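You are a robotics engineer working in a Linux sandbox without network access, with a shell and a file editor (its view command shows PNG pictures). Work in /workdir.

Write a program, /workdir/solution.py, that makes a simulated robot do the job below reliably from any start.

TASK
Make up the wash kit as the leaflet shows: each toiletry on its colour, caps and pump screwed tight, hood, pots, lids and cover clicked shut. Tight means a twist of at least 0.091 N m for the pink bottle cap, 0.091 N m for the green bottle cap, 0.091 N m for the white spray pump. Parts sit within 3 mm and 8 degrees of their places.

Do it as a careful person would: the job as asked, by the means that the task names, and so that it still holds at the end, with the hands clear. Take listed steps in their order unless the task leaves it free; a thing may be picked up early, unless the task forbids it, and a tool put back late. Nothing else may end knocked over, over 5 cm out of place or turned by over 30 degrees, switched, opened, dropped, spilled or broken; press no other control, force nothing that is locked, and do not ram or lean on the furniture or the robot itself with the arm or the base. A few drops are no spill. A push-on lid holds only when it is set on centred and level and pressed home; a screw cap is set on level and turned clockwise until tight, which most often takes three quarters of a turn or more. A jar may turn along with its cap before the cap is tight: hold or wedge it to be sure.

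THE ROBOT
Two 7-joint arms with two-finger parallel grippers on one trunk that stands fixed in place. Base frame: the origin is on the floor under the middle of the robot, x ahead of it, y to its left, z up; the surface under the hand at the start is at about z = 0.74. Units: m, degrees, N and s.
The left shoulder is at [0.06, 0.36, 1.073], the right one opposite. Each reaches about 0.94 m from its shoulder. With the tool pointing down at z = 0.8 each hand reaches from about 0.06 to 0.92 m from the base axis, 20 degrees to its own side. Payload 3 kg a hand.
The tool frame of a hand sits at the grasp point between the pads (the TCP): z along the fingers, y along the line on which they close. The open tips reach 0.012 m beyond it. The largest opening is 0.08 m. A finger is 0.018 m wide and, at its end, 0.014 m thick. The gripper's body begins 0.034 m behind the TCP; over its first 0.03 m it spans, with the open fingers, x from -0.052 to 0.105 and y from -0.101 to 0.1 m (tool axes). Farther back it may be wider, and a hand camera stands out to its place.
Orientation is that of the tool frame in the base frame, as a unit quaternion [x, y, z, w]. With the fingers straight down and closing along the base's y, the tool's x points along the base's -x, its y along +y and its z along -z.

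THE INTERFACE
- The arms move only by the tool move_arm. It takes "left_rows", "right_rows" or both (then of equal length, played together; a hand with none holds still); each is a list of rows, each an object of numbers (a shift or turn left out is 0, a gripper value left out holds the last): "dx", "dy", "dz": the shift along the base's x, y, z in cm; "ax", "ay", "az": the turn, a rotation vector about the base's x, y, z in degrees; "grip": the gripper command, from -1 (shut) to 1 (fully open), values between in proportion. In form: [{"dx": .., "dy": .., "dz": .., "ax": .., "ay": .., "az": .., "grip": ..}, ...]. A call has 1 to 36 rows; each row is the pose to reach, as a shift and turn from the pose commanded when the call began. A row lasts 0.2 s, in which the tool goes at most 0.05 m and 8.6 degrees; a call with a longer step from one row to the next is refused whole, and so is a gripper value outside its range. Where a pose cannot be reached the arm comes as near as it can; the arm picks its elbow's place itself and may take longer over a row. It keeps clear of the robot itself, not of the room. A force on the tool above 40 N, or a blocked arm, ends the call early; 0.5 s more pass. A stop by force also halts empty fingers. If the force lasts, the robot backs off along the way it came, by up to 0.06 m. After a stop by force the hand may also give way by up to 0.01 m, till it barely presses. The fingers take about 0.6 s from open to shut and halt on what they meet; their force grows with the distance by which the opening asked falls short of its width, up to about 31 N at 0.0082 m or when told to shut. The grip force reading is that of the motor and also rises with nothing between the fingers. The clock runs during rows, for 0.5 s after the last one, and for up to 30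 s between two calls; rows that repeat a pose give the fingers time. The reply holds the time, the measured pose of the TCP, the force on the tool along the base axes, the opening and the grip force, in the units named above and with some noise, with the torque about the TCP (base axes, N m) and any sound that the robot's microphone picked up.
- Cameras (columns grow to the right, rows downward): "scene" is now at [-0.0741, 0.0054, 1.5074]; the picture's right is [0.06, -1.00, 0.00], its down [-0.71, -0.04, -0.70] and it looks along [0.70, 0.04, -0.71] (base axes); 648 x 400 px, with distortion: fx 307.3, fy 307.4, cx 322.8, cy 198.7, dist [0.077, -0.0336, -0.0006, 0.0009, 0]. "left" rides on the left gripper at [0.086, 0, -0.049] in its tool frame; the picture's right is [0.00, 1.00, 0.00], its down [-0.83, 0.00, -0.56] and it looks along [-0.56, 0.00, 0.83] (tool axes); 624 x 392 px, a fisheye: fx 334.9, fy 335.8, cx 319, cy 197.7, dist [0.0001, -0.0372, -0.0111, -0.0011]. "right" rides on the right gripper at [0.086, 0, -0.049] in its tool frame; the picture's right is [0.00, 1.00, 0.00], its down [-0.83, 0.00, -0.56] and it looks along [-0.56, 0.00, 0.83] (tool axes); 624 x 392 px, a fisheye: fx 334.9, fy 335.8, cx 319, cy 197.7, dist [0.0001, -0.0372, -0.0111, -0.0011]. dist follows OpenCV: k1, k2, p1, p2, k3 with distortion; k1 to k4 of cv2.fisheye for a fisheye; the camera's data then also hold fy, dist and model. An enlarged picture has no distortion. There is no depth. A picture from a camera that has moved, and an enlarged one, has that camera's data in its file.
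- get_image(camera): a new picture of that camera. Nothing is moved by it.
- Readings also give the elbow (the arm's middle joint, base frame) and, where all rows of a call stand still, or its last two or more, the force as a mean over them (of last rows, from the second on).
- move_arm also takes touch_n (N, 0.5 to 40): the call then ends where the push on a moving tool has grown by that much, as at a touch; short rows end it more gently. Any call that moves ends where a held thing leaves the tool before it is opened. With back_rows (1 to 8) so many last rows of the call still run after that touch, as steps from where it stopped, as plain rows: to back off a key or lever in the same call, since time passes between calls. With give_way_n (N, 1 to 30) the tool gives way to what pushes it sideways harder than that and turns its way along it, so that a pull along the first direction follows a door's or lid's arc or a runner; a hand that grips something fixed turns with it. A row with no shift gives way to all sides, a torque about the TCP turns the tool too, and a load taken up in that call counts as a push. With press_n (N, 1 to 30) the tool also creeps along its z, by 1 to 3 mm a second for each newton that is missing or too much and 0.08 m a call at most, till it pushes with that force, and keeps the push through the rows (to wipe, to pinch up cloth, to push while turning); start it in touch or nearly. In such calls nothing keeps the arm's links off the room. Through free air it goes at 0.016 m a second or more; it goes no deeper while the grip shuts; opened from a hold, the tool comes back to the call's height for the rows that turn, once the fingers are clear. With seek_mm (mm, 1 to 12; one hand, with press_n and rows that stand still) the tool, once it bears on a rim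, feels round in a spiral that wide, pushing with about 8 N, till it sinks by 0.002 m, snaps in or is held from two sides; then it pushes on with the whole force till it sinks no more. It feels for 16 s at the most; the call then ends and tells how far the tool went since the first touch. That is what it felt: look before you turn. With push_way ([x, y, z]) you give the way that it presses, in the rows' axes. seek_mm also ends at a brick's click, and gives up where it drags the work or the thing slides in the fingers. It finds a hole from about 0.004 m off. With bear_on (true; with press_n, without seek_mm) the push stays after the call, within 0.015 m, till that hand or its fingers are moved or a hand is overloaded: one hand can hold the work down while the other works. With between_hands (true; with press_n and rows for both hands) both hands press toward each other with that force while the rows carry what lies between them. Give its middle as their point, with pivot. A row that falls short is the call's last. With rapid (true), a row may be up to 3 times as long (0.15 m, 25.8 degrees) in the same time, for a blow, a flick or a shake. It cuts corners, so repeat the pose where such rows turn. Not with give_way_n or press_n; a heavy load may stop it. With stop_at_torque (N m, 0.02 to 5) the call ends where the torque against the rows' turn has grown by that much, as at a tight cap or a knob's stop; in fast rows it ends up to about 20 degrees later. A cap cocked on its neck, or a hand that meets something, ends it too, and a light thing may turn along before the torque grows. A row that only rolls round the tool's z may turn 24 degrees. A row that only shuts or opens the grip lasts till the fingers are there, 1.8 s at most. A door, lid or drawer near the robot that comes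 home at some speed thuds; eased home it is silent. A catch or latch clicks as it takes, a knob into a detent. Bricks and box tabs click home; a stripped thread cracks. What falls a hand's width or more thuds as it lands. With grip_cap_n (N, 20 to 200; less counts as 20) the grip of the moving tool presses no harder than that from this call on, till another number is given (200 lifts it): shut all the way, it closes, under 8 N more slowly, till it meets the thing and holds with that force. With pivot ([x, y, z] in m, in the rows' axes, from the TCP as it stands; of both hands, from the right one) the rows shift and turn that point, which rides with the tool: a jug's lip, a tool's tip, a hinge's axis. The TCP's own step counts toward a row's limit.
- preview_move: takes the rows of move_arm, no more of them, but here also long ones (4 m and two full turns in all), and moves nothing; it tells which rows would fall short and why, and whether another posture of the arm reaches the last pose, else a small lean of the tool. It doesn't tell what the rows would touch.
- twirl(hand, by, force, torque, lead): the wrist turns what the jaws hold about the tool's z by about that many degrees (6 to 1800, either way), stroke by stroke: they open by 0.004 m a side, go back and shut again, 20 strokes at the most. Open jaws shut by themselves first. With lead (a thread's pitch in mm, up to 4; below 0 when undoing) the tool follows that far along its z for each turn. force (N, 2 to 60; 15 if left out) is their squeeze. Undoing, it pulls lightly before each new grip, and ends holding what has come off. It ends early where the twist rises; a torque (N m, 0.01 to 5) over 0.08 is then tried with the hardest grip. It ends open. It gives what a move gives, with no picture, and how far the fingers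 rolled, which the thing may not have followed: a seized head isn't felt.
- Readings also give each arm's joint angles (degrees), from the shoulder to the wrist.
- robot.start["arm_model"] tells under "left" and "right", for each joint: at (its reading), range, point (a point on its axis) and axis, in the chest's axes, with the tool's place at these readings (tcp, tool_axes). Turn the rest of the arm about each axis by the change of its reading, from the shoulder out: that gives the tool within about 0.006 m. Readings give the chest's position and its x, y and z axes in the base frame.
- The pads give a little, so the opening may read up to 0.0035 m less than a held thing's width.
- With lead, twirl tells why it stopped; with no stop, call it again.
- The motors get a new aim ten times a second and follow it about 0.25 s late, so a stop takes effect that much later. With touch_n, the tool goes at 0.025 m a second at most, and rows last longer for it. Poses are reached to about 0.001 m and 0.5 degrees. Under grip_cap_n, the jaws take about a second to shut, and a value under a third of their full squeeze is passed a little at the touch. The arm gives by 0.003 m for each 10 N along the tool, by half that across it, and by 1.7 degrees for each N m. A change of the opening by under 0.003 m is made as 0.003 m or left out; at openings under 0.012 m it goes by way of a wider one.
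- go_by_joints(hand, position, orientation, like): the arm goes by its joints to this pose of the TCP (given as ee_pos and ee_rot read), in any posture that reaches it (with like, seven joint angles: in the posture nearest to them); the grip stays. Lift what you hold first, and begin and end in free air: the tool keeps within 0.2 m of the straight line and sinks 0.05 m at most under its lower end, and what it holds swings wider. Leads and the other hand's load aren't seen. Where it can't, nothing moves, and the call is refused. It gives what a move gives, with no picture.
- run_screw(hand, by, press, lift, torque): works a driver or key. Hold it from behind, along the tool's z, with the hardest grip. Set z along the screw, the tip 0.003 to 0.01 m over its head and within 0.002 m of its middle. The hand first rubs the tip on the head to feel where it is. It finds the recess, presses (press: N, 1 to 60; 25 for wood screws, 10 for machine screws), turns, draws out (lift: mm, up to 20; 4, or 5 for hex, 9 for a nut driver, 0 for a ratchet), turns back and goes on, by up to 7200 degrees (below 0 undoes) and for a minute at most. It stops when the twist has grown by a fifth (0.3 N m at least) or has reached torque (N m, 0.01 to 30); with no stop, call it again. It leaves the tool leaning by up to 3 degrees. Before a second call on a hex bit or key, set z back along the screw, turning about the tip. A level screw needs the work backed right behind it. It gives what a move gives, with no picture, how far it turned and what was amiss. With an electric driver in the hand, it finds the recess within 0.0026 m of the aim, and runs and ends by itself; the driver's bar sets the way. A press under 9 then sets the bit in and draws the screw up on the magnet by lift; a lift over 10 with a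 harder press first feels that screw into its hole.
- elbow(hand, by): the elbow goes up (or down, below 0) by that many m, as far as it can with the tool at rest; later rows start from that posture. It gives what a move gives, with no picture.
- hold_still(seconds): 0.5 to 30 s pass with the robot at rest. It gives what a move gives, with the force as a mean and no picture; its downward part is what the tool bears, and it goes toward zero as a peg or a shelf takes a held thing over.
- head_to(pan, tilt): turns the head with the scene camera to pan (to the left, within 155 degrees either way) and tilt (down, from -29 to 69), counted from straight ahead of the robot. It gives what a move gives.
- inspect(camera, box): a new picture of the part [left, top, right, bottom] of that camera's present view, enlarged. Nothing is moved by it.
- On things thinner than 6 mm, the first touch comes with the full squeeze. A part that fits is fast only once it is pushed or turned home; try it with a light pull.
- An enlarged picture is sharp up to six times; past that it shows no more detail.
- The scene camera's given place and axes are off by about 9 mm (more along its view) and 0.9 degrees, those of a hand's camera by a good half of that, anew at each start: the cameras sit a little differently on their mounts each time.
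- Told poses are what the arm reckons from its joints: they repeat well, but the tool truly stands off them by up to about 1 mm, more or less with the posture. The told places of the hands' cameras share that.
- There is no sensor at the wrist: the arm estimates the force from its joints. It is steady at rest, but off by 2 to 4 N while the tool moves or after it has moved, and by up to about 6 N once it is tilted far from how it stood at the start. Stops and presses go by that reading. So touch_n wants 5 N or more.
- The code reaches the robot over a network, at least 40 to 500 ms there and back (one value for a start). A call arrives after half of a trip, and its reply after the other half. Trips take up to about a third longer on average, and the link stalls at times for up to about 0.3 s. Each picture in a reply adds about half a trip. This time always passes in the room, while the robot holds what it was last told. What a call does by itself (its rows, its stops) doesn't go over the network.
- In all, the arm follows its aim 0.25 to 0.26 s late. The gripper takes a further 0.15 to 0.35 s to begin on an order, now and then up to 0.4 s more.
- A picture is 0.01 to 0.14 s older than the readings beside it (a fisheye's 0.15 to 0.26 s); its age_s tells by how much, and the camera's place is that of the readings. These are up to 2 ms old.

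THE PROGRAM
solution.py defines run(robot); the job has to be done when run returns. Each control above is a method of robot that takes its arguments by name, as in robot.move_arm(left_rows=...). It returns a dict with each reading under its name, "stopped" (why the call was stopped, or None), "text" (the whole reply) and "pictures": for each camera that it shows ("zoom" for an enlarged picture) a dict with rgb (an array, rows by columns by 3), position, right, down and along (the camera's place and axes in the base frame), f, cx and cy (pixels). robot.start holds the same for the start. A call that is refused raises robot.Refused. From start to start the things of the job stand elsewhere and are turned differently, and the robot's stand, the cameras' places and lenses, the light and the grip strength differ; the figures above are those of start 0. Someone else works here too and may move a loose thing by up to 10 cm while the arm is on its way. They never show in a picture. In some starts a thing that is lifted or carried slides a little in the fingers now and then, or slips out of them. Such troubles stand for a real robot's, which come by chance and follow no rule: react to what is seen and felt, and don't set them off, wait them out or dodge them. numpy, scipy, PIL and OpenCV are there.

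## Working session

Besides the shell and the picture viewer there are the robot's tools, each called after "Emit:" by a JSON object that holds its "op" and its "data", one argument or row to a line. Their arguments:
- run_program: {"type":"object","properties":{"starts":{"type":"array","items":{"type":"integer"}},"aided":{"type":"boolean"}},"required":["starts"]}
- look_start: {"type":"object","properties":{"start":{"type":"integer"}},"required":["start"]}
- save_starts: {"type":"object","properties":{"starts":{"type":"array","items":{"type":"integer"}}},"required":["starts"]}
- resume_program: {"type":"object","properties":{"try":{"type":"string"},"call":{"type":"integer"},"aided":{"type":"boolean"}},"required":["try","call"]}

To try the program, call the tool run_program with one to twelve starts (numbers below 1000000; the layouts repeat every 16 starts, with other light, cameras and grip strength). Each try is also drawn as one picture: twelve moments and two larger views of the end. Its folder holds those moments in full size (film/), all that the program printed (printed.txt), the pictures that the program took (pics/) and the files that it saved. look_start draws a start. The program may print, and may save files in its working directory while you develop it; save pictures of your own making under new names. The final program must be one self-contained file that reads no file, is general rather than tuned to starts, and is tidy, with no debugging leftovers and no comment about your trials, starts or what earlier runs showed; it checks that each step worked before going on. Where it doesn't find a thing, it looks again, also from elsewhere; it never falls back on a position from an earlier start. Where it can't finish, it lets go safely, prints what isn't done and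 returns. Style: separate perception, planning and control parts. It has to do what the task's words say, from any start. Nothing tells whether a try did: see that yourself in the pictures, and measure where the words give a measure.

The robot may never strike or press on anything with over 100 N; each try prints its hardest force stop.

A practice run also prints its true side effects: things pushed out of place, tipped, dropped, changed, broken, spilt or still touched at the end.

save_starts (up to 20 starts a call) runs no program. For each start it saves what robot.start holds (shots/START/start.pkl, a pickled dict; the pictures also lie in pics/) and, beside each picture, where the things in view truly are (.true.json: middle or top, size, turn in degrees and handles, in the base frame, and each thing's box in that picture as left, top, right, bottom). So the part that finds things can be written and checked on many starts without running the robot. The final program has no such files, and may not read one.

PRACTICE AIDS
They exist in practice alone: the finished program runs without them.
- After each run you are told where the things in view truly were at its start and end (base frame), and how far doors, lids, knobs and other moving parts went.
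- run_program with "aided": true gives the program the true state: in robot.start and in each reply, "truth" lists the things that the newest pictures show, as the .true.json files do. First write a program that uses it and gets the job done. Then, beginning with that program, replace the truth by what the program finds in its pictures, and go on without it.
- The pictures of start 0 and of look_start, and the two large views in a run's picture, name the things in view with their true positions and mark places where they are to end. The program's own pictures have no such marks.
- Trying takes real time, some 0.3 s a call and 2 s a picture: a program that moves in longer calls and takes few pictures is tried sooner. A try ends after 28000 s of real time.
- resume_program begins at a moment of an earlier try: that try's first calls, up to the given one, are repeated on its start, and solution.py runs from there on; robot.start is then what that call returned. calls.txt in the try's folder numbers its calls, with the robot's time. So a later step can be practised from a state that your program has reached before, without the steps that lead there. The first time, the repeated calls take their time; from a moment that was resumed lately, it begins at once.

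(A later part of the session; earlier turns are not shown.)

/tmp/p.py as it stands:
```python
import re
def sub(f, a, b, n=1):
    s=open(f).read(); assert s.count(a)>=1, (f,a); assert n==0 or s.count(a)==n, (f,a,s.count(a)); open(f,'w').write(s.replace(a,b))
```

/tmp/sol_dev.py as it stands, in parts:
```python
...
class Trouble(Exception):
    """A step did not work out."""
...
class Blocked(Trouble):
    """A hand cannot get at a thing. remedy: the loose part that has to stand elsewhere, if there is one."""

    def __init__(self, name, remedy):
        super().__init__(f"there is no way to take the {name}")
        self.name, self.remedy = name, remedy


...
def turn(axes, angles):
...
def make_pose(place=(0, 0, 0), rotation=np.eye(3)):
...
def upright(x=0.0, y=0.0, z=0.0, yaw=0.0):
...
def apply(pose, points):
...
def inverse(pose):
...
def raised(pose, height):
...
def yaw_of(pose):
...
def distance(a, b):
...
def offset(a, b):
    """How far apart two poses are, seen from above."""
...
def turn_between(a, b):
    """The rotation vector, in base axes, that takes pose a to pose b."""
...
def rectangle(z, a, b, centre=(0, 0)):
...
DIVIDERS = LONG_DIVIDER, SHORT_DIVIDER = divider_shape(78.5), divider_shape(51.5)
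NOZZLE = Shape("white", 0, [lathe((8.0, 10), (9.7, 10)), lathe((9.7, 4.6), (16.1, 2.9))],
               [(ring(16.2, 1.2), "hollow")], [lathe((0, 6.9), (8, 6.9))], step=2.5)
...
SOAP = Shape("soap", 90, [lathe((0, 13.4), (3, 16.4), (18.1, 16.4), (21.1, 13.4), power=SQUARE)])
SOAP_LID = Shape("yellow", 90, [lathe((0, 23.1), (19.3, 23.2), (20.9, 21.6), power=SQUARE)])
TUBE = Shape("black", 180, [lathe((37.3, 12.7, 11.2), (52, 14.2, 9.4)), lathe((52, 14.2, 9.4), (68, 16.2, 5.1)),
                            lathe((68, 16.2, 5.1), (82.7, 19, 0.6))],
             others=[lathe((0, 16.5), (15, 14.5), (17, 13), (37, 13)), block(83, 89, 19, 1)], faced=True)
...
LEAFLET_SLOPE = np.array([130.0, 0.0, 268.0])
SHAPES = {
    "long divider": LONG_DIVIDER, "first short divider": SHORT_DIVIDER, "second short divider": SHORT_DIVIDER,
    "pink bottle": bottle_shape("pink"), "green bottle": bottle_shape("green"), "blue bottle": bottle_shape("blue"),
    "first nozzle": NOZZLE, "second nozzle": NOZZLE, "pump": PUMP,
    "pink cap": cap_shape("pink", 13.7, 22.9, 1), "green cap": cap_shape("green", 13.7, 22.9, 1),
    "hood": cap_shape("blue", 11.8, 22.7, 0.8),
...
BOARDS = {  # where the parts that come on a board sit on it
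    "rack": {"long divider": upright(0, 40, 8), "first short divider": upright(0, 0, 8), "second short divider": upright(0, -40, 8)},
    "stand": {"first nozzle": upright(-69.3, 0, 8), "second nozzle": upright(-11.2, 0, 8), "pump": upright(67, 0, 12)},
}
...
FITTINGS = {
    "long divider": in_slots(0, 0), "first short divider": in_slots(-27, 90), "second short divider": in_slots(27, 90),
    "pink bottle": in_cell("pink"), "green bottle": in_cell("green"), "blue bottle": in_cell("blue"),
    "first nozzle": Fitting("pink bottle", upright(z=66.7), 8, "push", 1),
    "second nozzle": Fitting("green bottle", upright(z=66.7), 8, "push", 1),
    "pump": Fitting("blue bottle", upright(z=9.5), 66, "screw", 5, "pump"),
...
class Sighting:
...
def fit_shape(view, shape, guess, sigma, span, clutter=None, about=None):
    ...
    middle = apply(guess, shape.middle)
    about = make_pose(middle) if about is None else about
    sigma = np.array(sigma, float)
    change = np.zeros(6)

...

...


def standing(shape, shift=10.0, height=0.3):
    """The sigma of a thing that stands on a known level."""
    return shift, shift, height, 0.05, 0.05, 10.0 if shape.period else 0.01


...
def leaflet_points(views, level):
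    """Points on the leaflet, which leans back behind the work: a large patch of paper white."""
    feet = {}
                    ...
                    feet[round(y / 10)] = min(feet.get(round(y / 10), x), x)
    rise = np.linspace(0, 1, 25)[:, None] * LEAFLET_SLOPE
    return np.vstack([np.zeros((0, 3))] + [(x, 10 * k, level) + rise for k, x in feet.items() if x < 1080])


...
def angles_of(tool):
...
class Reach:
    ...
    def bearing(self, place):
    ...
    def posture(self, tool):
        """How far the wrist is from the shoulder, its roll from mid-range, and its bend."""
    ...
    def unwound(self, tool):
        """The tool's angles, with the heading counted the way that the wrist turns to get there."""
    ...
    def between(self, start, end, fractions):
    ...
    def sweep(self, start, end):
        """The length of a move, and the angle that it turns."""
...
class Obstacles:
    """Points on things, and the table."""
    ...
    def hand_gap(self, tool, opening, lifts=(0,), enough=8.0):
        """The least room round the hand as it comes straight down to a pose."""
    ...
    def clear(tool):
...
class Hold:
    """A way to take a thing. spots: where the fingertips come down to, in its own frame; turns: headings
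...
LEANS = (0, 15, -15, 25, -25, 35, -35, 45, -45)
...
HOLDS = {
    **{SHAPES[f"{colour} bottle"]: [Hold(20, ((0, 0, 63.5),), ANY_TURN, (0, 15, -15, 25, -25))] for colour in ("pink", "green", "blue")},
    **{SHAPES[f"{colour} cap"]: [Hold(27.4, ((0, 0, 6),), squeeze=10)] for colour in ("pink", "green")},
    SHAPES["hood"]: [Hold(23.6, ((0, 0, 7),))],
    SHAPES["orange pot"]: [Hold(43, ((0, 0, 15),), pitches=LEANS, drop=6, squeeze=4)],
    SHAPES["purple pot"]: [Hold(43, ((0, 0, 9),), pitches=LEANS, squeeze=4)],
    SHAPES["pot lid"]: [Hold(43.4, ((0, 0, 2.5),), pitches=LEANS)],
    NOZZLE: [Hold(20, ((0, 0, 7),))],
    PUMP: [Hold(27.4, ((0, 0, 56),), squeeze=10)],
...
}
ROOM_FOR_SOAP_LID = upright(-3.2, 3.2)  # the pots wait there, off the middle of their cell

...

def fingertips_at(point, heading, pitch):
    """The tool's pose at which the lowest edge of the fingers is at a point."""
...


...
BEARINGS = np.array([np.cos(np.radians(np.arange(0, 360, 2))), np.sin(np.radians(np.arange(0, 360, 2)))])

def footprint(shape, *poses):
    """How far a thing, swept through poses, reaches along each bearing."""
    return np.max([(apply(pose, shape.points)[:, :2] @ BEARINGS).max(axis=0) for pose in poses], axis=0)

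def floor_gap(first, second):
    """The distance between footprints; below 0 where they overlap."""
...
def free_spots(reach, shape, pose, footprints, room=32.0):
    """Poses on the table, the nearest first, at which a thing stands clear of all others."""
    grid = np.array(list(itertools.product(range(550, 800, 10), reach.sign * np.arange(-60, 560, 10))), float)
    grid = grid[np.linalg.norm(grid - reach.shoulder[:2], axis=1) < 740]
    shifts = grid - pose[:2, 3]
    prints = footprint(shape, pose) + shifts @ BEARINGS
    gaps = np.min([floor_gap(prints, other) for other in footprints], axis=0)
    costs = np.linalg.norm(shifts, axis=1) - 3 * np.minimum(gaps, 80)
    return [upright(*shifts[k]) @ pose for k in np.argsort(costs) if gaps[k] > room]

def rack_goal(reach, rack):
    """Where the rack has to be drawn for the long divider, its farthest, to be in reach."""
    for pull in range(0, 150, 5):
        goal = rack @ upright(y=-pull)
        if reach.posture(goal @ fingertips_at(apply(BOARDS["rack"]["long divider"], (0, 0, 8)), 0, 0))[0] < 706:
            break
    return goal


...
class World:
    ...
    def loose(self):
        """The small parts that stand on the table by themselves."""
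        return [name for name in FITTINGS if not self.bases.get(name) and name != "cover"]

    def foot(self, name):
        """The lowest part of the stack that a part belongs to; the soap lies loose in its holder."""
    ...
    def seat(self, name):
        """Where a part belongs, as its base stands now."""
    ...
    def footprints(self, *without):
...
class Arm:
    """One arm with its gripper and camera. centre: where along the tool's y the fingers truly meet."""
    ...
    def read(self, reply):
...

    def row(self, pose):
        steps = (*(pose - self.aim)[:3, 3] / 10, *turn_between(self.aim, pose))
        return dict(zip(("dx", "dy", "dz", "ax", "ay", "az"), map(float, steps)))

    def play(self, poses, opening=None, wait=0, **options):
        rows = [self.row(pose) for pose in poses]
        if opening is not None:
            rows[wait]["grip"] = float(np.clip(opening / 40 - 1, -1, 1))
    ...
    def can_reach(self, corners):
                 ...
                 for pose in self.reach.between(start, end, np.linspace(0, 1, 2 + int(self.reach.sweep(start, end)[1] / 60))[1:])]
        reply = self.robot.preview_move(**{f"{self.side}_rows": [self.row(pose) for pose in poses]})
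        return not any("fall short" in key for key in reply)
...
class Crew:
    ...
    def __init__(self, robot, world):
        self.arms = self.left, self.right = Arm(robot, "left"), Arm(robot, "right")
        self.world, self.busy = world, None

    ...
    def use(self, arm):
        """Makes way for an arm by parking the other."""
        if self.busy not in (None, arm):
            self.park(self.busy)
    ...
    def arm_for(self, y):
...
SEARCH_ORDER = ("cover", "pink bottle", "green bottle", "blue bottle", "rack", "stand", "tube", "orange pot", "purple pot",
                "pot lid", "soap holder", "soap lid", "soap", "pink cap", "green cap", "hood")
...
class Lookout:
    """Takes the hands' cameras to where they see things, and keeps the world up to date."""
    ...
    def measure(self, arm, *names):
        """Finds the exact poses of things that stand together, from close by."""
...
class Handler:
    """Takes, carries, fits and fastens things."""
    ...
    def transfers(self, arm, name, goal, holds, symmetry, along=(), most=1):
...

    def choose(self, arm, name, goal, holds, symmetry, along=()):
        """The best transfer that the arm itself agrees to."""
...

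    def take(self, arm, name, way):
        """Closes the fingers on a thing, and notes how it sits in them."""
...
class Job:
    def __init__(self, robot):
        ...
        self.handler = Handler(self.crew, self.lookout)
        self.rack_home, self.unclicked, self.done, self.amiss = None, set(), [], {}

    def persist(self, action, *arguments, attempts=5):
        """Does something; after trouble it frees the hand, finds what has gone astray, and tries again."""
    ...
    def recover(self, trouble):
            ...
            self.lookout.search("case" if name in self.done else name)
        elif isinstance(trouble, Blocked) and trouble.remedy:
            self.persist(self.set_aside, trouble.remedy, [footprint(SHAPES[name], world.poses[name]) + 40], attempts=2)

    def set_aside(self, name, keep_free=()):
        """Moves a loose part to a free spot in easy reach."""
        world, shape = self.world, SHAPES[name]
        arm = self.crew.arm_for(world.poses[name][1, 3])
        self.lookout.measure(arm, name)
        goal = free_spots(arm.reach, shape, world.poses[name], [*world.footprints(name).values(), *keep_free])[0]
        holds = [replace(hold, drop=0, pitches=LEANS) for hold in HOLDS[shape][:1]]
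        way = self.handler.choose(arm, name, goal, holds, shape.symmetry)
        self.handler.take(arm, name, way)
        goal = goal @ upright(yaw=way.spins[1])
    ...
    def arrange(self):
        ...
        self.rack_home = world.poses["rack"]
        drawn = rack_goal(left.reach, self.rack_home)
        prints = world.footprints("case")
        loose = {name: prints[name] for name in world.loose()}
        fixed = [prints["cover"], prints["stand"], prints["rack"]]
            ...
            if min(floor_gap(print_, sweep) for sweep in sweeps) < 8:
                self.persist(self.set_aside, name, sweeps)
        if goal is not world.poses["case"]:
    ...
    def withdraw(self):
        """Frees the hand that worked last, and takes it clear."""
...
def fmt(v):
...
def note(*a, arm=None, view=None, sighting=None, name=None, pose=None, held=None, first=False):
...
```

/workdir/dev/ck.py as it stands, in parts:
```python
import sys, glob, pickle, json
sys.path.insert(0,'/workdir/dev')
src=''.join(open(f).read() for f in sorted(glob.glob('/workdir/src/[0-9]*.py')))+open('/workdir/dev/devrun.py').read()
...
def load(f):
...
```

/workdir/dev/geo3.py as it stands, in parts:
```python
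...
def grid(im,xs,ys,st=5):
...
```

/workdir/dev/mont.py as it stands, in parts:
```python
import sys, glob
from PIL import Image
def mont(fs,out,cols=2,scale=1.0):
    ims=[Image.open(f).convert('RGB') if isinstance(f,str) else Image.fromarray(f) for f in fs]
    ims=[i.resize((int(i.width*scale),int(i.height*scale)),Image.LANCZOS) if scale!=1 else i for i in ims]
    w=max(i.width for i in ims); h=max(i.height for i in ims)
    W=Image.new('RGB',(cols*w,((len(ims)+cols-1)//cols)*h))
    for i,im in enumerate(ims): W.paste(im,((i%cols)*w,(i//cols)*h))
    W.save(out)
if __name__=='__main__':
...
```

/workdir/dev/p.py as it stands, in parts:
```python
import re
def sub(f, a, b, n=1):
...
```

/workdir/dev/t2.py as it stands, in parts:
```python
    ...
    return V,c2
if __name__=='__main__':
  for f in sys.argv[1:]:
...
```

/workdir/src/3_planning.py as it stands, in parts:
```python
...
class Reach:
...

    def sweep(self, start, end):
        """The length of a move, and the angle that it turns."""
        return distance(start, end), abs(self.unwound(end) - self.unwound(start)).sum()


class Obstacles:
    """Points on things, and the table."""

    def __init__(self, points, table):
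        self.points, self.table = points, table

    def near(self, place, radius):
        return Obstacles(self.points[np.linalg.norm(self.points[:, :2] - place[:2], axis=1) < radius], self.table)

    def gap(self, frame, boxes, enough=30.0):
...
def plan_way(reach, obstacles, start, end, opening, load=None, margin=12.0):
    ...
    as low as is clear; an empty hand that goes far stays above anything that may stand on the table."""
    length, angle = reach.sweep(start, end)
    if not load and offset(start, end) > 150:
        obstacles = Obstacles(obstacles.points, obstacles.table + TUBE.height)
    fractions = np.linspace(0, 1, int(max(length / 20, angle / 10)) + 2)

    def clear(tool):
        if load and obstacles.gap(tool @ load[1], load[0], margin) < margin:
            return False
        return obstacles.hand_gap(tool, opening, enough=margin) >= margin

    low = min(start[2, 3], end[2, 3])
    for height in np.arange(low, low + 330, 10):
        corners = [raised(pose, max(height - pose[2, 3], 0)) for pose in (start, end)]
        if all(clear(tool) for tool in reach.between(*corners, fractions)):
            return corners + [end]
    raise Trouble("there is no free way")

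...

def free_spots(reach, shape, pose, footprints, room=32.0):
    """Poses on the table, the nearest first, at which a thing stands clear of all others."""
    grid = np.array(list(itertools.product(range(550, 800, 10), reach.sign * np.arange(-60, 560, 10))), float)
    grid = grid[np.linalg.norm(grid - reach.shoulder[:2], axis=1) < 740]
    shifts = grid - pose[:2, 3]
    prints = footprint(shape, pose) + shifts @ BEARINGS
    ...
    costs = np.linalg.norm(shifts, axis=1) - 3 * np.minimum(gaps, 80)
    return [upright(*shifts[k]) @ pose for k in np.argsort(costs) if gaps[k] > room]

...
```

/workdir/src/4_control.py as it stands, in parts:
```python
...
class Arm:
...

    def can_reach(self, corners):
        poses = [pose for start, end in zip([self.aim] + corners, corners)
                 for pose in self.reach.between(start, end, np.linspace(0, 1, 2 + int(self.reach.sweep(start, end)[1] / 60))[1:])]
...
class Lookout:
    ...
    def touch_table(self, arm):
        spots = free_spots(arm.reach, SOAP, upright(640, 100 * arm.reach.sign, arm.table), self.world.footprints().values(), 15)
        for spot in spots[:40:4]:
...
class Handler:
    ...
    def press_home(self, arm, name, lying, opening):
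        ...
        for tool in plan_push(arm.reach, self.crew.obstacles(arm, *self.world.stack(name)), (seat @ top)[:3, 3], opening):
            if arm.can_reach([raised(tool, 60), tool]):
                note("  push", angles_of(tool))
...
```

```bash
cd /workdir && cat > /tmp/e1.py <<'E'
import sys; sys.path.insert(0,'dev')
from p import sub
H,P,V,L,C,J=['src/'+n+'.py' for n in ('0_head','1_parts','2_perception','3_planning','4_control','5_job')]
sub(H,'''    """A hand cannot get at a thing. remedy: the loose part that has to stand elsewhere, if there is one."""

    def __init__(self, name, remedy):
        super().__init__(f"there is no way to take the {name}")
        self.name, self.remedy = name, remedy
''','''    """A hand cannot get at a thing, unless some loose parts come to stand elsewhere."""

    def __init__(self, name, parts):
        super().__init__(f"there is no way to take the {name}")
        self.name, self.parts = name, parts
''')
# dividers may lean
sub(V,'''    about = make_pose(middle) if about is None else about
''','''    about = guess @ upright(*shape.middle) if about is None else about
''')
sub(V,'''    """The sigma of a thing that stands on a known level."""
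    return shift, shift, height, 0.05, 0.05, 10.0 if shape.period else 0.01
''','''    """The sigma of a thing that stands on a known level. A divider may lean in its slot."""
    return shift, shift, height, 3.0 if shape in DIVIDERS else 0.05, 0.05, 10.0 if shape.period else 0.01
''')
sub(V,'''    """Points on the leaflet, which leans back behind the work: a large patch of paper white."""''',
'''    """Points on the leaflet, which leans back behind the work: a large patch of paper white with a straight foot."""''')
sub(V,'''    rise = np.linspace(0, 1, 25)[:, None] * LEAFLET_SLOPE
    return np.vstack([np.zeros((0, 3))] + [(x, 10 * k, level) + rise for k, x in feet.items() if x < 1080])
''','''    feet = np.array([(x, 10 * k, level) for k, x in feet.items() if x < 1080]).reshape(-1, 3)
    lines = [abs(feet[:, 0] - x - slope * feet[:, 1]) < 6 for x in range(850, 1080, 2) for slope in np.arange(-0.4, 0.4, 0.02)]
    return (feet[max(lines, key=np.sum), None] + np.linspace(0, 1, 25)[:, None] * LEAFLET_SLOPE).reshape(-1, 3)
''')
# planning
sub(L,'''    NOZZLE: [Hold(20, ((0, 0, 7),))],''','''    NOZZLE: [Hold(20, ((0, 0, 7),))],''')
sub(L,'''ROOM_FOR_SOAP_LID =''','''MIDDLE_HOLDS = {SOAP: HOLDS[SOAP][:1], SOAP_LID: [Hold(46.2, ((0, 0, 6),))]}
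ROOM_FOR_SOAP_LID =''')
sub(L,'''def fingertips_at(point, heading, pitch):''','''def table_holds(shape):
    """The holds by which a thing is moved about on the open table."""
    return [replace(hold, drop=0, pitches=LEANS) for hold in MIDDLE_HOLDS.get(shape, HOLDS[shape])]


def fingertips_at(point, heading, pitch):''')
sub(L,'''    grid = grid[np.linalg.norm(grid - reach.shoulder[:2], axis=1) < 740]
    shifts = grid - pose[:2, 3]
    prints = footprint(shape, pose) + shifts @ BEARINGS
    gaps = np.min([floor_gap(prints, other) for other in footprints], axis=0)
''','''    grid = grid[np.linalg.norm(grid - reach.shoulder[:2], axis=1) < 720]
    shifts = grid - pose[:2, 3]
    prints = footprint(shape, pose) + shifts @ BEARINGS
    gaps = np.min([floor_gap(prints, other) for other in footprints], axis=0) * ((prints - TABLE_TOP).max(axis=1) < 0)
''')
sub(L,'''

def footprint(shape, *poses):''','''TABLE_TOP = (rectangle(0, 200, 590, (730, 0))[:, :2] @ BEARINGS).max(axis=0)
ELBOW_ROOM = 85.0


def footprint(shape, *poses):''')
sub(L,'''def rack_goal(reach, rack):
    """Where the rack has to be drawn for the long divider, its farthest, to be in reach."""
    for pull in range(0, 150, 5):
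        goal = rack @ upright(y=-pull)
        if reach.posture(goal @ fingertips_at(apply(BOARDS["rack"]["long divider"], (0, 0, 8)), 0, 0))[0] < 706:
            break
    return goal
''','''def rack_goal(reach, rack, leaflet):
    """Where the rack has to be drawn for the long divider, its farthest, to be in reach and clear of the leaflet."""
    for pull in range(0, 150, 5):
        goal = rack @ upright(y=-pull)
        tool = goal @ fingertips_at(apply(BOARDS["rack"]["long divider"], (0, 0, 8)), 0, 0)
        if reach.posture(tool)[0] < 706 and leaflet.hand_gap(tool, 20) > 7:
            break
    return goal
''')
sub(L,'''        """The small parts that stand on the table by themselves."""
        return [name for name in FITTINGS if not self.bases.get(name) and name != "cover"]''',
'''        """The parts that stand on the table by themselves."""
        return [name for name in FITTINGS if not self.bases.get(name)]''')
# control
sub(C,'''    def row(self, pose):
        steps = (*(pose - self.aim)[:3, 3] / 10, *turn_between(self.aim, pose))
        return dict(zip(("dx", "dy", "dz", "ax", "ay", "az"), map(float, steps)))

    def play(self, poses, opening=None, wait=0, **options):
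        rows = [self.row(pose) for pose in poses]
''','''    def rows(self, poses):
        """Poses as shifts and turns from the commanded one. A turn counts on past half a circle."""
        rows, last = [], np.zeros(3)
        for pose in poses:
            turned = turn_between(self.aim, pose)
            last = turned * (1 - 360 / np.linalg.norm(turned)) if np.linalg.norm(turned - last) > 180 else turned
            rows.append(dict(zip(("dx", "dy", "dz", "ax", "ay", "az"), map(float, (*(pose - self.aim)[:3, 3] / 10, *last)))))
        return rows

    def play(self, poses, opening=None, wait=0, **options):
        rows = self.rows(poses)
''')
sub(C,'''[self.row(pose) for pose in poses]})''','''self.rows(poses)})''')
sub(C,'''        self.world, self.busy = world, None''','''        self.world, self.busy = world, self.left''')
sub(C,'''        if self.busy not in (None, arm):''','''        if self.busy is not arm:''')
a=open(C).read(); i=a.index('    def choose(self'); k=a.index('    def take(self')
a=a[:i]+'''    def agreed(self, arm, name, goal, holds, symmetry, along):
        """The best transfer that the arm itself agrees to, if there is one."""
        for cost, way in self.transfers(arm, name, goal, holds, symmetry, along, 6):
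            take, put = (pose @ upright(yaw=spin) @ way.grasp for pose, spin in zip((self.world.poses[name], goal), way.spins))
            if arm.can_reach([raised(take, 100), take, raised(take, 100), raised(put, 100), put]):
                note("  plan", name, arm.side, cost, "take", angles_of(take), "put", angles_of(put), "at", way.grasp[:3, 3], "drop", way.hold.drop)
                return way

    def choose(self, arm, name, goal, holds, symmetry, along=()):
        """A transfer; where there is none, it finds the fewest loose parts that are in the way."""
        def without(parts):
            return self.agreed(arm, name, goal, holds, symmetry, [*along, *parts])

        way = without([])
        if way:
            return way
        gaps = {part: offset(self.world.poses[part], self.world.poses[name]) for part in self.world.loose() if part != name}
        parts = sorted((part for part in gaps if gaps[part] < 260), key=gaps.get)
        if not without(parts):
            raise Blocked(name, [name] * (name in self.world.loose()))
        for part in parts[::-1]:
            if without([other for other in parts if other != part]):
                parts.remove(part)
        raise Blocked(name, parts)

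'''+a[k:]
open(C,'w').write(a)
# job
sub(J,'''        self.rack_home, self.unclicked, self.done, self.amiss = None, set(), [], {}
''','''        self.rack_home, self.unclicked, self.done, self.amiss, self.shifting = None, set(), [], {}, set()
''')
sub(J,'''        elif isinstance(trouble, Blocked) and trouble.remedy:
            self.persist(self.set_aside, trouble.remedy, [footprint(SHAPES[name], world.poses[name]) + 40], attempts=2)

    def set_aside(self, name, keep_free=()):
        """Moves a loose part to a free spot in easy reach."""
        world, shape = self.world, SHAPES[name]
        arm = self.crew.arm_for(world.poses[name][1, 3])
        self.lookout.measure(arm, name)
        goal = free_spots(arm.reach, shape, world.poses[name], [*world.footprints(name).values(), *keep_free])[0]
        holds = [replace(hold, drop=0, pitches=LEANS) for hold in HOLDS[shape][:1]]
        way = self.handler.choose(arm, name, goal, holds, shape.symmetry)
''','''        elif isinstance(trouble, Blocked):
            for part in trouble.parts:
                self.clear_away(part, [world.poses[name][:2, 3] @ BEARINGS + ELBOW_ROOM] * (part != name))

    def clear_away(self, name, keep_free):
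        """Sets a part aside, unless that is what has led here."""
        if name not in self.shifting:
            self.shifting.add(name)
            try:
                self.persist(self.set_aside, name, keep_free, attempts=3)
            finally:
                self.shifting.remove(name)

    def set_aside(self, name, keep_free):
        """Moves a loose part to a free spot in easy reach."""
        world, shape = self.world, SHAPES[name]
        arm = self.crew.arm_for(world.poses[name][1, 3])
        self.lookout.measure(arm, name)
        goal = free_spots(arm.reach, shape, world.poses[name], [*world.footprints(name).values(), *keep_free])[0]
        note("set aside", name, world.poses[name], goal)
        way = self.handler.choose(arm, name, goal, table_holds(shape), shape.symmetry)
''')
sub(J,'''rack_goal(left.reach, self.rack_home)''','''rack_goal(left.reach, self.rack_home, Obstacles(world.scenery, left.table))''')
sub(J,'''        loose = {name: prints[name] for name in world.loose()}''','''        loose = {name: prints[name] for name in world.loose() if name != "cover"}''')
sub(J,'''                self.persist(self.set_aside, name, sweeps)''','''                self.clear_away(name, sweeps)''')
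E
python3 /tmp/e1.py && cat > dev/dry.py <<'E'
"""dry run of the planning on random layouts: dry.py FROM TO (below 16: the known ones)"""
import sys; sys.path.insert(0,'/workdir/dev')
from ck import *
import sol_dev as S, time, copy
LAY=pickle.load(open('/workdir/dev/layouts.pkl','rb'))
def layout(seed):
    rng=np.random.default_rng(seed); keys=sorted(LAY)
    def leaflet(sc):
        f=sc[sc[:,2]<745]; f=f[(f[:,1]>-200)|(f[:,0]>990)]
        lines=[abs(f[:,0]-x-s*f[:,1])<6 for x in range(850,1080,2) for s in np.arange(-.4,.4,.02)]
        return f[max(lines,key=np.sum)]
    if seed in LAY:
        poses,bases,sc=copy.deepcopy(LAY[seed]); f=leaflet(sc)
        poses={n:upright(*p[:2,3],740+(BOARDS[bases[n]][n][2,3] if bases.get(n) else 0),yaw_of(p)) for n,p in poses.items()}
    else:
      while True:
        f=leaflet(LAY[rng.choice(keys)][2]); poses={}; bases={}
        prints=[(f[:,:2]@BEARINGS).max(axis=0)]
        for n in ['case','rack','stand','cover']+[n for n in SEARCH_ORDER if n not in ('rack','stand','cover')]:
            for k in range(200):
                p=LAY[rng.choice(keys)][0][n]
                p=upright(*p[:2,3]+rng.normal(0,12,2),740,yaw_of(LAY[rng.choice(keys)][0][n])+rng.normal(0,4))
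                fp=footprint(SHAPES[n],p)
                if p[0,3]>545 and min(floor_gap(fp,o) for o in prints)>19: break
            else: break
            poses[n]=p; prints.append(fp)
            for m,slot in BOARDS.get(n,{}).items(): poses[m]=p@slot; bases[m]=n
        else: break
    return poses,bases,(f[:,None]+np.linspace(0,1,25)[:,None]*LEAFLET_SLOPE).reshape(-1,3)
class Fake:
    start=pickle.load(open('/workdir/shots/0/start.pkl','rb'))
LINES=[]
S.note=lambda *a,**k: LINES.append(' '.join(fmt(v) for v in a))
def play(self,poses,opening=None,wait=0,**o):
    self.pose=self.aim=poses[-1]; self.stopped=None; self.force=np.zeros(3)
    for p in poses:
        sp,ro,be=self.reach.posture(p)
        if sp>718 or abs(ro)>160: LINES.append('REACH %s %.0f %.0f %.0f'%(fmt(p),sp,ro,be)); break
    if opening is not None: self.width=opening
S.Arm.play=play
def grip(self,opening):
    self.width=opening+2.5 if opening<self.width else opening; self.squeeze=10
    if getattr(self,'expect',None) and opening<self.expect: self.width=self.expect
S.Arm.grip=grip
take0=S.Handler.take
def take(self,arm,name,way): arm.expect=way.hold.width; take0(self,arm,name,way)
S.Handler.take=take
S.Arm.can_reach=lambda self,c: True
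S.Arm.look=lambda self,p: None
S.Arm.settle=lambda *a,**k: None
S.Lookout.sight=lambda self,arm,view,name,*a: Sighting(self.world.poses[name],1.0)
S.Lookout.read_label=S.Lookout.watch_hold=lambda *a: None
S.Lookout.lie_of=lambda self,arm,name: self.world.seat(name)
def lower(self,arm,goal,entry,rest=0,drop=0,*a,**k):
    tool=goal@inverse(arm.grasp.pose); arm.play([raised(tool,drop)]); arm.clicked=False; return tool
S.Handler.lower=lower
S.Handler.screw=lambda *a: None
def push(self,arm,tool,forces): arm.clicked=len(forces)>1
S.Handler.push=push
def dry(seed,verbose=False):
    LINES.clear(); job=Job(Fake()); w=job.world; w.poses,w.bases,w.scenery=layout(seed); t=time.time(); res='ok'
    for arm in job.crew.arms: arm.table=740.0
    try:
        for step,*a in job.steps()[1:]: step(*a)
        job.withdraw()
    except Exception as e:
        res='FAIL %s %r'%(a[-1:],e)
        if verbose or not isinstance(e,Trouble): traceback.print_exc()
    ev=[l[:60] for l in LINES if l.startswith(('TROUBLE','REACH'))]; moved=[l.split('(')[0][10:-1] for l in LINES if l.startswith('set aside')]
    print(seed,res,'%.0fs'%(time.time()-t),'moved',moved,[e.replace('TROUBLE there is no way to take the','B') for e in ev[:6]],flush=True)
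    if verbose: print('\n'.join(l for l in LINES if 'plan' in l or l[0]!=' '))
    return job
if __name__=='__main__':
    if len(sys.argv)==2: dry(int(sys.argv[1]),True)
    else:
        for s in range(*map(int,sys.argv[1:])): dry(s)
E
export OMP_NUM_THREADS=1 OPENBLAS_NUM_THREADS=1; (python3 dev/dry.py 0 16 2 > /tmp/d0.txt 2>&1 &) ; sleep 3; python3 dev/dry.py 1 16 2 > /tmp/d1.txt 2>&1; sleep 20; cat /tmp/d0.txt /tmp/d1.txt
```

```text
0 ok 21s moved [] ['REACH (840.6 -48.3 813.5 y59.3) 723 3 63']
2 ok 21s moved [] []
4 ok 24s moved ['orange pot'] []
Traceback (most recent call last):
  File "/tmp/sol_dev.py", line 1715, in persist
    return action(*arguments)
  File "/tmp/sol_dev.py", line 1858, in pack
    self.mount(name)
    ~~~~~~~~~~^^^^^^
  File "/tmp/sol_dev.py", line 1813, in mount
    way = handler.choose(arm, name, world.seat(name), HOLDS[shape], shape.symmetry)
  File "/tmp/sol_dev.py", line 1539, in choose
    raise Blocked(name, parts)
sol_dev.Blocked: there is no way to take the soap lid

During handling of the above exception, another exception occurred:

Traceback (most recent call last):
  File "/workdir/dev/dry.py", line 64, in dry
    for step,*a in job.steps()[1:]: step(*a)
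                                    ~~~~^^^^
  File "/tmp/sol_dev.py", line 1720, in persist
    self.recover(trouble)
    ~~~~~~~~~~~~^^^^^^^^^
  File "/tmp/sol_dev.py", line 1736, in recover
    self.clear_away(part, [world.poses[name][:2, 3] @ BEARINGS + ELBOW_ROOM] * (part != name))
    ~~~~~~~~~~~~~~~^^^^^^^^^^^^^^^^^^^^^^^^^^^^^^^^^^^^^^^^^^^^^^^^^^^^^^^^^^^^^^^^^^^^^^^^^^^
  File "/tmp/sol_dev.py", line 1743, in clear_away
    self.persist(self.set_aside, name, keep_free, attempts=3)
    ~~~~~~~~~~~~^^^^^^^^^^^^^^^^^^^^^^^^^^^^^^^^^^^^^^^^^^^^^
  File "/tmp/sol_dev.py", line 1715, in persist
    return action(*arguments)
  File "/tmp/sol_dev.py", line 1752, in set_aside
    goal = free_spots(arm.reach, shape, world.poses[name], [*world.footprints(name).values(), *keep_free])[0]
           ~~~~~~~~~~~~~~~~~~~~~~~~~~~~~~~~~~~~~~~~~~~~~~~~~~~~~~~~~~~~~~~~~~~~~~~~~~~~~~~~~~~~~~~~~~~~~~~^^^
IndexError: list index out of range
6 FAIL ['soap lid'] IndexError('list index out of range') 18s moved [] ['B soap lid']
Traceback (most recent call last):
  File "/tmp/sol_dev.py", line 1715, in persist
    return action(*arguments)
  File "/tmp/sol_dev.py", line 1858, in pack
    self.mount(name)
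    ~~~~~~~~~~^^^^^^
  File "/tmp/sol_dev.py", line 1813, in mount
    way = handler.choose(arm, name, world.seat(name), HOLDS[shape], shape.symmetry)
  File "/tmp/sol_dev.py", line 1539, in choose
    raise Blocked(name, parts)
sol_dev.Blocked: there is no way to take the soap lid

During handling of the above exception, another exception occurred:

Traceback (most recent call last):
  File "/workdir/dev/dry.py", line 64, in dry
    for step,*a in job.steps()[1:]: step(*a)
                                    ~~~~^^^^
  File "/tmp/sol_dev.py", line 1720, in persist
    self.recover(trouble)
    ~~~~~~~~~~~~^^^^^^^^^
  File "/tmp/sol_dev.py", line 1736, in recover
    self.clear_away(part, [world.poses[name][:2, 3] @ BEARINGS + ELBOW_ROOM] * (part != name))
    ~~~~~~~~~~~~~~~^^^^^^^^^^^^^^^^^^^^^^^^^^^^^^^^^^^^^^^^^^^^^^^^^^^^^^^^^^^^^^^^^^^^^^^^^^^
  File "/tmp/sol_dev.py", line 1743, in clear_away
    self.persist(self.set_aside, name, keep_free, attempts=3)
    ~~~~~~~~~~~~^^^^^^^^^^^^^^^^^^^^^^^^^^^^^^^^^^^^^^^^^^^^^
  File "/tmp/sol_dev.py", line 1715, in persist
    return action(*arguments)
  File "/tmp/sol_dev.py", line 1752, in set_aside
    goal = free_spots(arm.reach, shape, world.poses[name], [*world.footprints(name).values(), *keep_free])[0]
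           ~~~~~~~~~~~~~~~~~~~~~~~~~~~~~~~~~~~~~~~~~~~~~~~~~~~~~~~~~~~~~~~~~~~~~~~~~~~~~~~~~~~~~~~~~~~~~~~^^^
IndexError: list index out of range
8 FAIL ['soap lid'] IndexError('list index out of range') 20s moved ['pink bottle', 'green bottle'] ['B soap lid']
10 ok 21s moved ['pink bottle'] []
Traceback (most recent call last):
  File "/tmp/sol_dev.py", line 1715, in persist
    return action(*arguments)
  File "/tmp/sol_dev.py", line 1858, in pack
    self.mount(name)
    ~~~~~~~~~~^^^^^^
  File "/tmp/sol_dev.py", line 1813, in mount
    way = handler.choose(arm, name, world.seat(name), HOLDS[shape], shape.symmetry)
  File "/tmp/sol_dev.py", line 1539, in choose
    raise Blocked(name, parts)
sol_dev.Blocked: there is no way to take the second nozzle

During handling of the above exception, another exception occurred:

Traceback (most recent call last):
  File "/workdir/dev/dry.py", line 64, in dry
    for step,*a in job.steps()[1:]: step(*a)
                                    ~~~~^^^^
  File "/tmp/sol_dev.py", line 1720, in persist
    self.recover(trouble)
    ~~~~~~~~~~~~^^^^^^^^^
  File "/tmp/sol_dev.py", line 1736, in recover
    self.clear_away(part, [world.poses[name][:2, 3] @ BEARINGS + ELBOW_ROOM] * (part != name))
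    ~~~~~~~~~~~~~~~^^^^^^^^^^^^^^^^^^^^^^^^^^^^^^^^^^^^^^^^^^^^^^^^^^^^^^^^^^^^^^^^^^^^^^^^^^^
  File "/tmp/sol_dev.py", line 1743, in clear_away
    self.persist(self.set_aside, name, keep_free, attempts=3)
    ~~~~~~~~~~~~^^^^^^^^^^^^^^^^^^^^^^^^^^^^^^^^^^^^^^^^^^^^^
  File "/tmp/sol_dev.py", line 1715, in persist
    return action(*arguments)
  File "/tmp/sol_dev.py", line 1752, in set_aside
    goal = free_spots(arm.reach, shape, world.poses[name], [*world.footprints(name).values(), *keep_free])[0]
           ~~~~~~~~~~~~~~~~~~~~~~~~~~~~~~~~~~~~~~~~~~~~~~~~~~~~~~~~~~~~~~~~~~~~~~~~~~~~~~~~~~~~~~~~~~~~~~~^^^
IndexError: list index out of range
12 FAIL ['second nozzle'] IndexError('list index out of range') 5s moved [] ['B second nozzle']
14 ok 19s moved ['green bottle'] []
1 ok 22s moved ['blue bottle'] []
Traceback (most recent call last):
  File "/tmp/sol_dev.py", line 1715, in persist
    return action(*arguments)
  File "/tmp/sol_dev.py", line 1858, in pack
    self.mount(name)
    ~~~~~~~~~~^^^^^^
  File "/tmp/sol_dev.py", line 1813, in mount
    way = handler.choose(arm, name, world.seat(name), HOLDS[shape], shape.symmetry)
  File "/tmp/sol_dev.py", line 1535, in choose
    raise Blocked(name, [name] * (name in self.world.loose()))
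sol_dev.Blocked: there is no way to take the cover

During handling of the above exception, another exception occurred:

Traceback (most recent call last):
  File "/workdir/dev/dry.py", line 64, in dry
    for step,*a in job.steps()[1:]: step(*a)
                                    ~~~~^^^^
  File "/tmp/sol_dev.py", line 1720, in persist
    self.recover(trouble)
    ~~~~~~~~~~~~^^^^^^^^^
  File "/tmp/sol_dev.py", line 1736, in recover
    self.clear_away(part, [world.poses[name][:2, 3] @ BEARINGS + ELBOW_ROOM] * (part != name))
    ~~~~~~~~~~~~~~~^^^^^^^^^^^^^^^^^^^^^^^^^^^^^^^^^^^^^^^^^^^^^^^^^^^^^^^^^^^^^^^^^^^^^^^^^^^
  File "/tmp/sol_dev.py", line 1743, in clear_away
    self.persist(self.set_aside, name, keep_free, attempts=3)
    ~~~~~~~~~~~~^^^^^^^^^^^^^^^^^^^^^^^^^^^^^^^^^^^^^^^^^^^^^
  File "/tmp/sol_dev.py", line 1715, in persist
    return action(*arguments)
  File "/tmp/sol_dev.py", line 1752, in set_aside
    goal = free_spots(arm.reach, shape, world.poses[name], [*world.footprints(name).values(), *keep_free])[0]
           ~~~~~~~~~~~~~~~~~~~~~~~~~~~~~~~~~~~~~~~~~~~~~~~~~~~~~~~~~~~~~~~~~~~~~~~~~~~~~~~~~~~~~~~~~~~~~~~^^^
IndexError: list index out of range
3 FAIL ['cover'] IndexError('list index out of range') 21s moved [] ['B cover']
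5 ok 25s moved ['pink bottle', 'green cap'] []
7 ok 20s moved ['green bottle'] ['REACH (828.4 -93.9 833.9 y58.9) 721 5 74']
Traceback (most recent call last):
  File "/tmp/sol_dev.py", line 1715, in persist
    return action(*arguments)
  File "/tmp/sol_dev.py", line 1858, in pack
    self.mount(name)
    ~~~~~~~~~~^^^^^^
  File "/tmp/sol_dev.py", line 1813, in mount
    way = handler.choose(arm, name, world.seat(name), HOLDS[shape], shape.symmetry)
  File "/tmp/sol_dev.py", line 1539, in choose
    raise Blocked(name, parts)
sol_dev.Blocked: there is no way to take the second nozzle

During handling of the above exception, another exception occurred:

Traceback (most recent call last):
  File "/workdir/dev/dry.py", line 64, in dry
    for step,*a in job.steps()[1:]: step(*a)
                                    ~~~~^^^^
  File "/tmp/sol_dev.py", line 1720, in persist
    self.recover(trouble)
    ~~~~~~~~~~~~^^^^^^^^^
  File "/tmp/sol_dev.py", line 1736, in recover
    self.clear_away(part, [world.poses[name][:2, 3] @ BEARINGS + ELBOW_ROOM] * (part != name))
    ~~~~~~~~~~~~~~~^^^^^^^^^^^^^^^^^^^^^^^^^^^^^^^^^^^^^^^^^^^^^^^^^^^^^^^^^^^^^^^^^^^^^^^^^^^
  File "/tmp/sol_dev.py", line 1743, in clear_away
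    self.persist(self.set_aside, name, keep_free, attempts=3)
    ~~~~~~~~~~~~^^^^^^^^^^^^^^^^^^^^^^^^^^^^^^^^^^^^^^^^^^^^^
  File "/tmp/sol_dev.py", line 1715, in persist
    return action(*arguments)
  File "/tmp/sol_dev.py", line 1752, in set_aside
    goal = free_spots(arm.reach, shape, world.poses[name], [*world.footprints(name).values(), *keep_free])[0]
           ~~~~~~~~~~~~~~~~~~~~~~~~~~~~~~~~~~~~~~~~~~~~~~~~~~~~~~~~~~~~~~~~~~~~~~~~~~~~~~~~~~~~~~~~~~~~~~~^^^
IndexError: list index out of range
9 FAIL ['second nozzle'] IndexError('list index out of range') 6s moved [] ['B second nozzle']
11 ok 18s moved ['blue bottle'] ['B second short divider']
13 ok 19s moved ['green bottle', 'cover'] ['B second short divider', 'B second nozzle']
15 ok 19s moved [] ['REACH (582.0 246.5 804.5 y121.1) 719 -25 73']
```

```bash
cd /workdir && cat > /tmp/e2.py <<'E'
import sys; sys.path.insert(0,'dev')
from p import sub
H,P,V,L,C,J=['src/'+n+'.py' for n in ('0_head','1_parts','2_perception','3_planning','4_control','5_job')]
sub(L,'''    NOZZLE: [Hold(20, ((0, 0, 7),))],''','''    NOZZLE: [Hold(20, ((0, 0, 7),)), Hold(20, ((0, 0, 6.5),), pitches=LEANS[1:7], risk=5)],''')
sub(L,'''def free_spots(reach, shape, pose, footprints, room=32.0):
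    """Poses on the table, the nearest first, at which a thing stands clear of all others."""
    grid = np.array(list(itertools.product(range(550, 800, 10), reach.sign * np.arange(-60, 560, 10))), float)
    grid = grid[np.linalg.norm(grid - reach.shoulder[:2], axis=1) < 720]
''','''def free_spots(reach, shape, pose, footprints):
    """Poses on the table at which a thing stands clear of all others; those that are near and roomy come first."""
    grid = np.array(list(itertools.product(range(550, 800, 10), reach.sign * np.arange(-160, 560, 10))), float)
    grid = grid[np.linalg.norm(grid - reach.shoulder[:2], axis=1) < 720 + shape.radius / 3]
''')
sub(L,'''if gaps[k] > room]''','''if gaps[k] > 12]''')
sub(C,'''self.world.footprints().values(), 15)''','''self.world.footprints().values())''')
sub(L,'''    def sweep(self, start, end):
        """The length of a move, and the angle that it turns."""
        return distance(start, end), abs(self.unwound(end) - self.unwound(start)).sum()
''','''    def sweep(self, start, end):
        """The length of a move, and the angle that it turns."""
        return distance(start, end), abs(self.unwound(end) - self.unwound(start)).sum()

    def along(self, corners):
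        """Poses close together on a way."""
        counts = [max(np.divide(self.sweep(*ends), (20, 10))) for ends in zip(corners, corners[1:])]
        return [pose for start, end, count in zip(corners, corners[1:], counts) if count > 0.01
                for pose in self.between(start, end, np.linspace(0, 1, int(count) + 2))] or corners[:1]

    def drawn_in(self, tool, span):
        """The tool moved toward the shoulder, so that the arm is stretched no farther than a span."""
        return upright(*min(span - self.posture(tool)[0], 0) * turn("z", self.bearing(tool[:3, 3]))[:2, 0]) @ tool
''')
sub(L,'''    length, angle = reach.sweep(start, end)
    if not load and offset(start, end) > 150:
        obstacles = Obstacles(obstacles.points, obstacles.table + TUBE.height)
    fractions = np.linspace(0, 1, int(max(length / 20, angle / 10)) + 2)

''','''    if not load and offset(start, end) > 150:
        obstacles = Obstacles(obstacles.points, obstacles.table + TUBE.height)

    def crossing(height):
        first, last = (raised(pose, max(height - pose[2, 3], 0)) for pose in (start, end))
        for span in (720, 680, 640, 600):
            corners = [first, reach.drawn_in(first, span), reach.drawn_in(last, span), last]
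            tools = reach.along(corners)
            if all(reach.posture(tool)[0] < 716 for tool in tools[1:-1]):
                break
        return corners, tools

''')
sub(L,'''        corners = [raised(pose, max(height - pose[2, 3], 0)) for pose in (start, end)]
        if all(clear(tool) for tool in reach.between(*corners, fractions)):
            return corners + [end]
''','''        if all(clear(raised(pose, max(height - pose[2, 3], 0))) for pose in (start, end)):
            corners, tools = crossing(height)
            if all(map(clear, tools)):
                return corners + [end]
''')
sub(C,'''        if not without(parts):
            raise Blocked(name, [name] * (name in self.world.loose()))
''','''        if not without(parts):
            raise Blocked(name, [])
''')
sub(C,'''            if arm.can_reach([raised(take, 100), take, raised(take, 100), raised(put, 100), put]):
''','''            if arm.can_reach(take, put):
''')
sub(C,'''arm.can_reach([raised(tool, 60), tool])''','''arm.can_reach(tool)''')
sub(C,'''    def can_reach(self, corners):
        poses =''','''    def can_reach(self, *tools):
        """Asks the arm whether it can come down to poses, one after the other."""
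        ways_down = [(self.reach.drawn_in(raised(tool, 80), 620), raised(tool, 80), tool) for tool in tools]
        corners = [pose for way in ways_down for pose in way + way[:1]][:-1]
        poses =''')
sub(J,'''        elif isinstance(trouble, Blocked):
            for part in trouble.parts:
                self.clear_away(part, [world.poses[name][:2, 3] @ BEARINGS + ELBOW_ROOM] * (part != name))
''','''        elif isinstance(trouble, Blocked) and name in world.loose() and name not in self.shifting:
            self.clear_away(name, [])
        elif isinstance(trouble, Blocked):
            for part in trouble.parts:
                self.clear_away(part, [world.poses[name][:2, 3] @ BEARINGS + ELBOW_ROOM])
''')
sub(J,'''        goal = free_spots(arm.reach, shape, world.poses[name], [*world.footprints(name).values(), *keep_free])[0]
        note("set aside", name, world.poses[name], goal)
        way = self.handler.choose(arm, name, goal, table_holds(shape), shape.symmetry)
''','''        spots = free_spots(arm.reach, shape, world.poses[name], [*world.footprints(name).values(), *keep_free])[:60:6]
        if not spots:
            raise Trouble(f"there is no free spot for the {name}")
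        goal = next((spot for spot in spots if self.handler.transfers(arm, name, spot, table_holds(shape), shape.symmetry)), spots[0])
        way = self.handler.choose(arm, name, goal, table_holds(shape), shape.symmetry)
        note("set aside", name, world.poses[name], goal)
''')
E
python3 /tmp/e2.py; sed -i 's/S.Arm.can_reach=lambda self,c: True/S.Arm.can_reach=lambda self,*c: True/' dev/dry.py; cat > dev/dry2.sh <<'E'
#!/bin/bash
cd /workdir; export OMP_NUM_THREADS=1 OPENBLAS_NUM_THREADS=1
python3 dev/dry.py $1 $2 2 > /tmp/d0.txt 2>&1 & sleep 3; python3 dev/dry.py $(($1+1)) $2 2 > /tmp/d1.txt 2>&1; wait; cat /tmp/d0.txt /tmp/d1.txt | grep -v "^  \|^$" | cut -c1-220
E
chmod +x dev/dry2.sh; dev/dry2.sh 0 32
```

```text
0 ok 19s moved [] []
2 ok 18s moved [] []
4 ok 20s moved ['orange pot'] []
6 ok 22s moved ['cover', 'soap lid'] ['B soap lid', 'B soap lid']
8 ok 24s moved ['pink bottle', 'green bottle', 'cover', 'soap lid'] ['B soap lid', 'B soap lid']
10 ok 19s moved ['pink bottle'] []
12 FAIL ['soap lid'] Trouble('there is no free spot for the cover') 17s moved [] ['B soap lid', 'B soap lid', 'TROUBLE there is no free spot for the cover', 'TROUBLE there is no free spot for the cover', 'TROUBLE there i
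14 ok 18s moved ['green bottle'] []
16 ok 17s moved ['blue bottle'] ['B second short divider', 'REACH (578.6 247.4 852.6 y-5.0) 378 170 7']
18 ok 18s moved ['purple pot'] []
20 ok 20s moved ['green bottle'] []
22 ok 21s moved ['green bottle'] ['B second short divider']
24 ok 22s moved ['orange pot'] []
26 ok 19s moved [] []
28 FAIL [] Blocked('there is no way to take the second short divider') 2s moved ['blue bottle', 'blue bottle', 'blue bottle', 'blue bottle'] ['B second short divider', 'B second short divider', 'B second short divider', 
30 FAIL [] Blocked('there is no way to take the second short divider') 3s moved ['blue bottle', 'blue bottle', 'blue bottle', 'blue bottle'] ['B second short divider', 'B second short divider', 'B second short divider', 
1 ok 19s moved ['blue bottle'] []
3 FAIL ['cover'] Blocked('there is no way to take the cover') 18s moved [] ['B cover', 'B cover', 'B cover', 'B cover']
5 ok 24s moved ['pink bottle', 'green cap'] []
7 ok 18s moved ['green bottle'] []
9 ok 19s moved [] []
11 ok 18s moved ['blue bottle'] ['B second short divider']
13 ok 19s moved ['green bottle'] ['B second short divider']
15 ok 18s moved [] []
17 FAIL ['soap lid'] Blocked('there is no way to take the soap lid') 16s moved [] ['B soap lid', 'B soap lid', 'B soap lid', 'B soap lid']
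19 ok 22s moved ['pink bottle', 'soap lid'] ['B soap lid']
21 ok 20s moved ['green bottle'] ['B second short divider']
23 ok 25s moved ['pink bottle'] []
25 ok 20s moved [] []
27 ok 21s moved ['blue bottle'] ['B second short divider']
29 ok 22s moved [] []
31 ok 26s moved ['pink bottle', 'green bottle', 'soap lid'] ['B second short divider', 'B soap lid']
```

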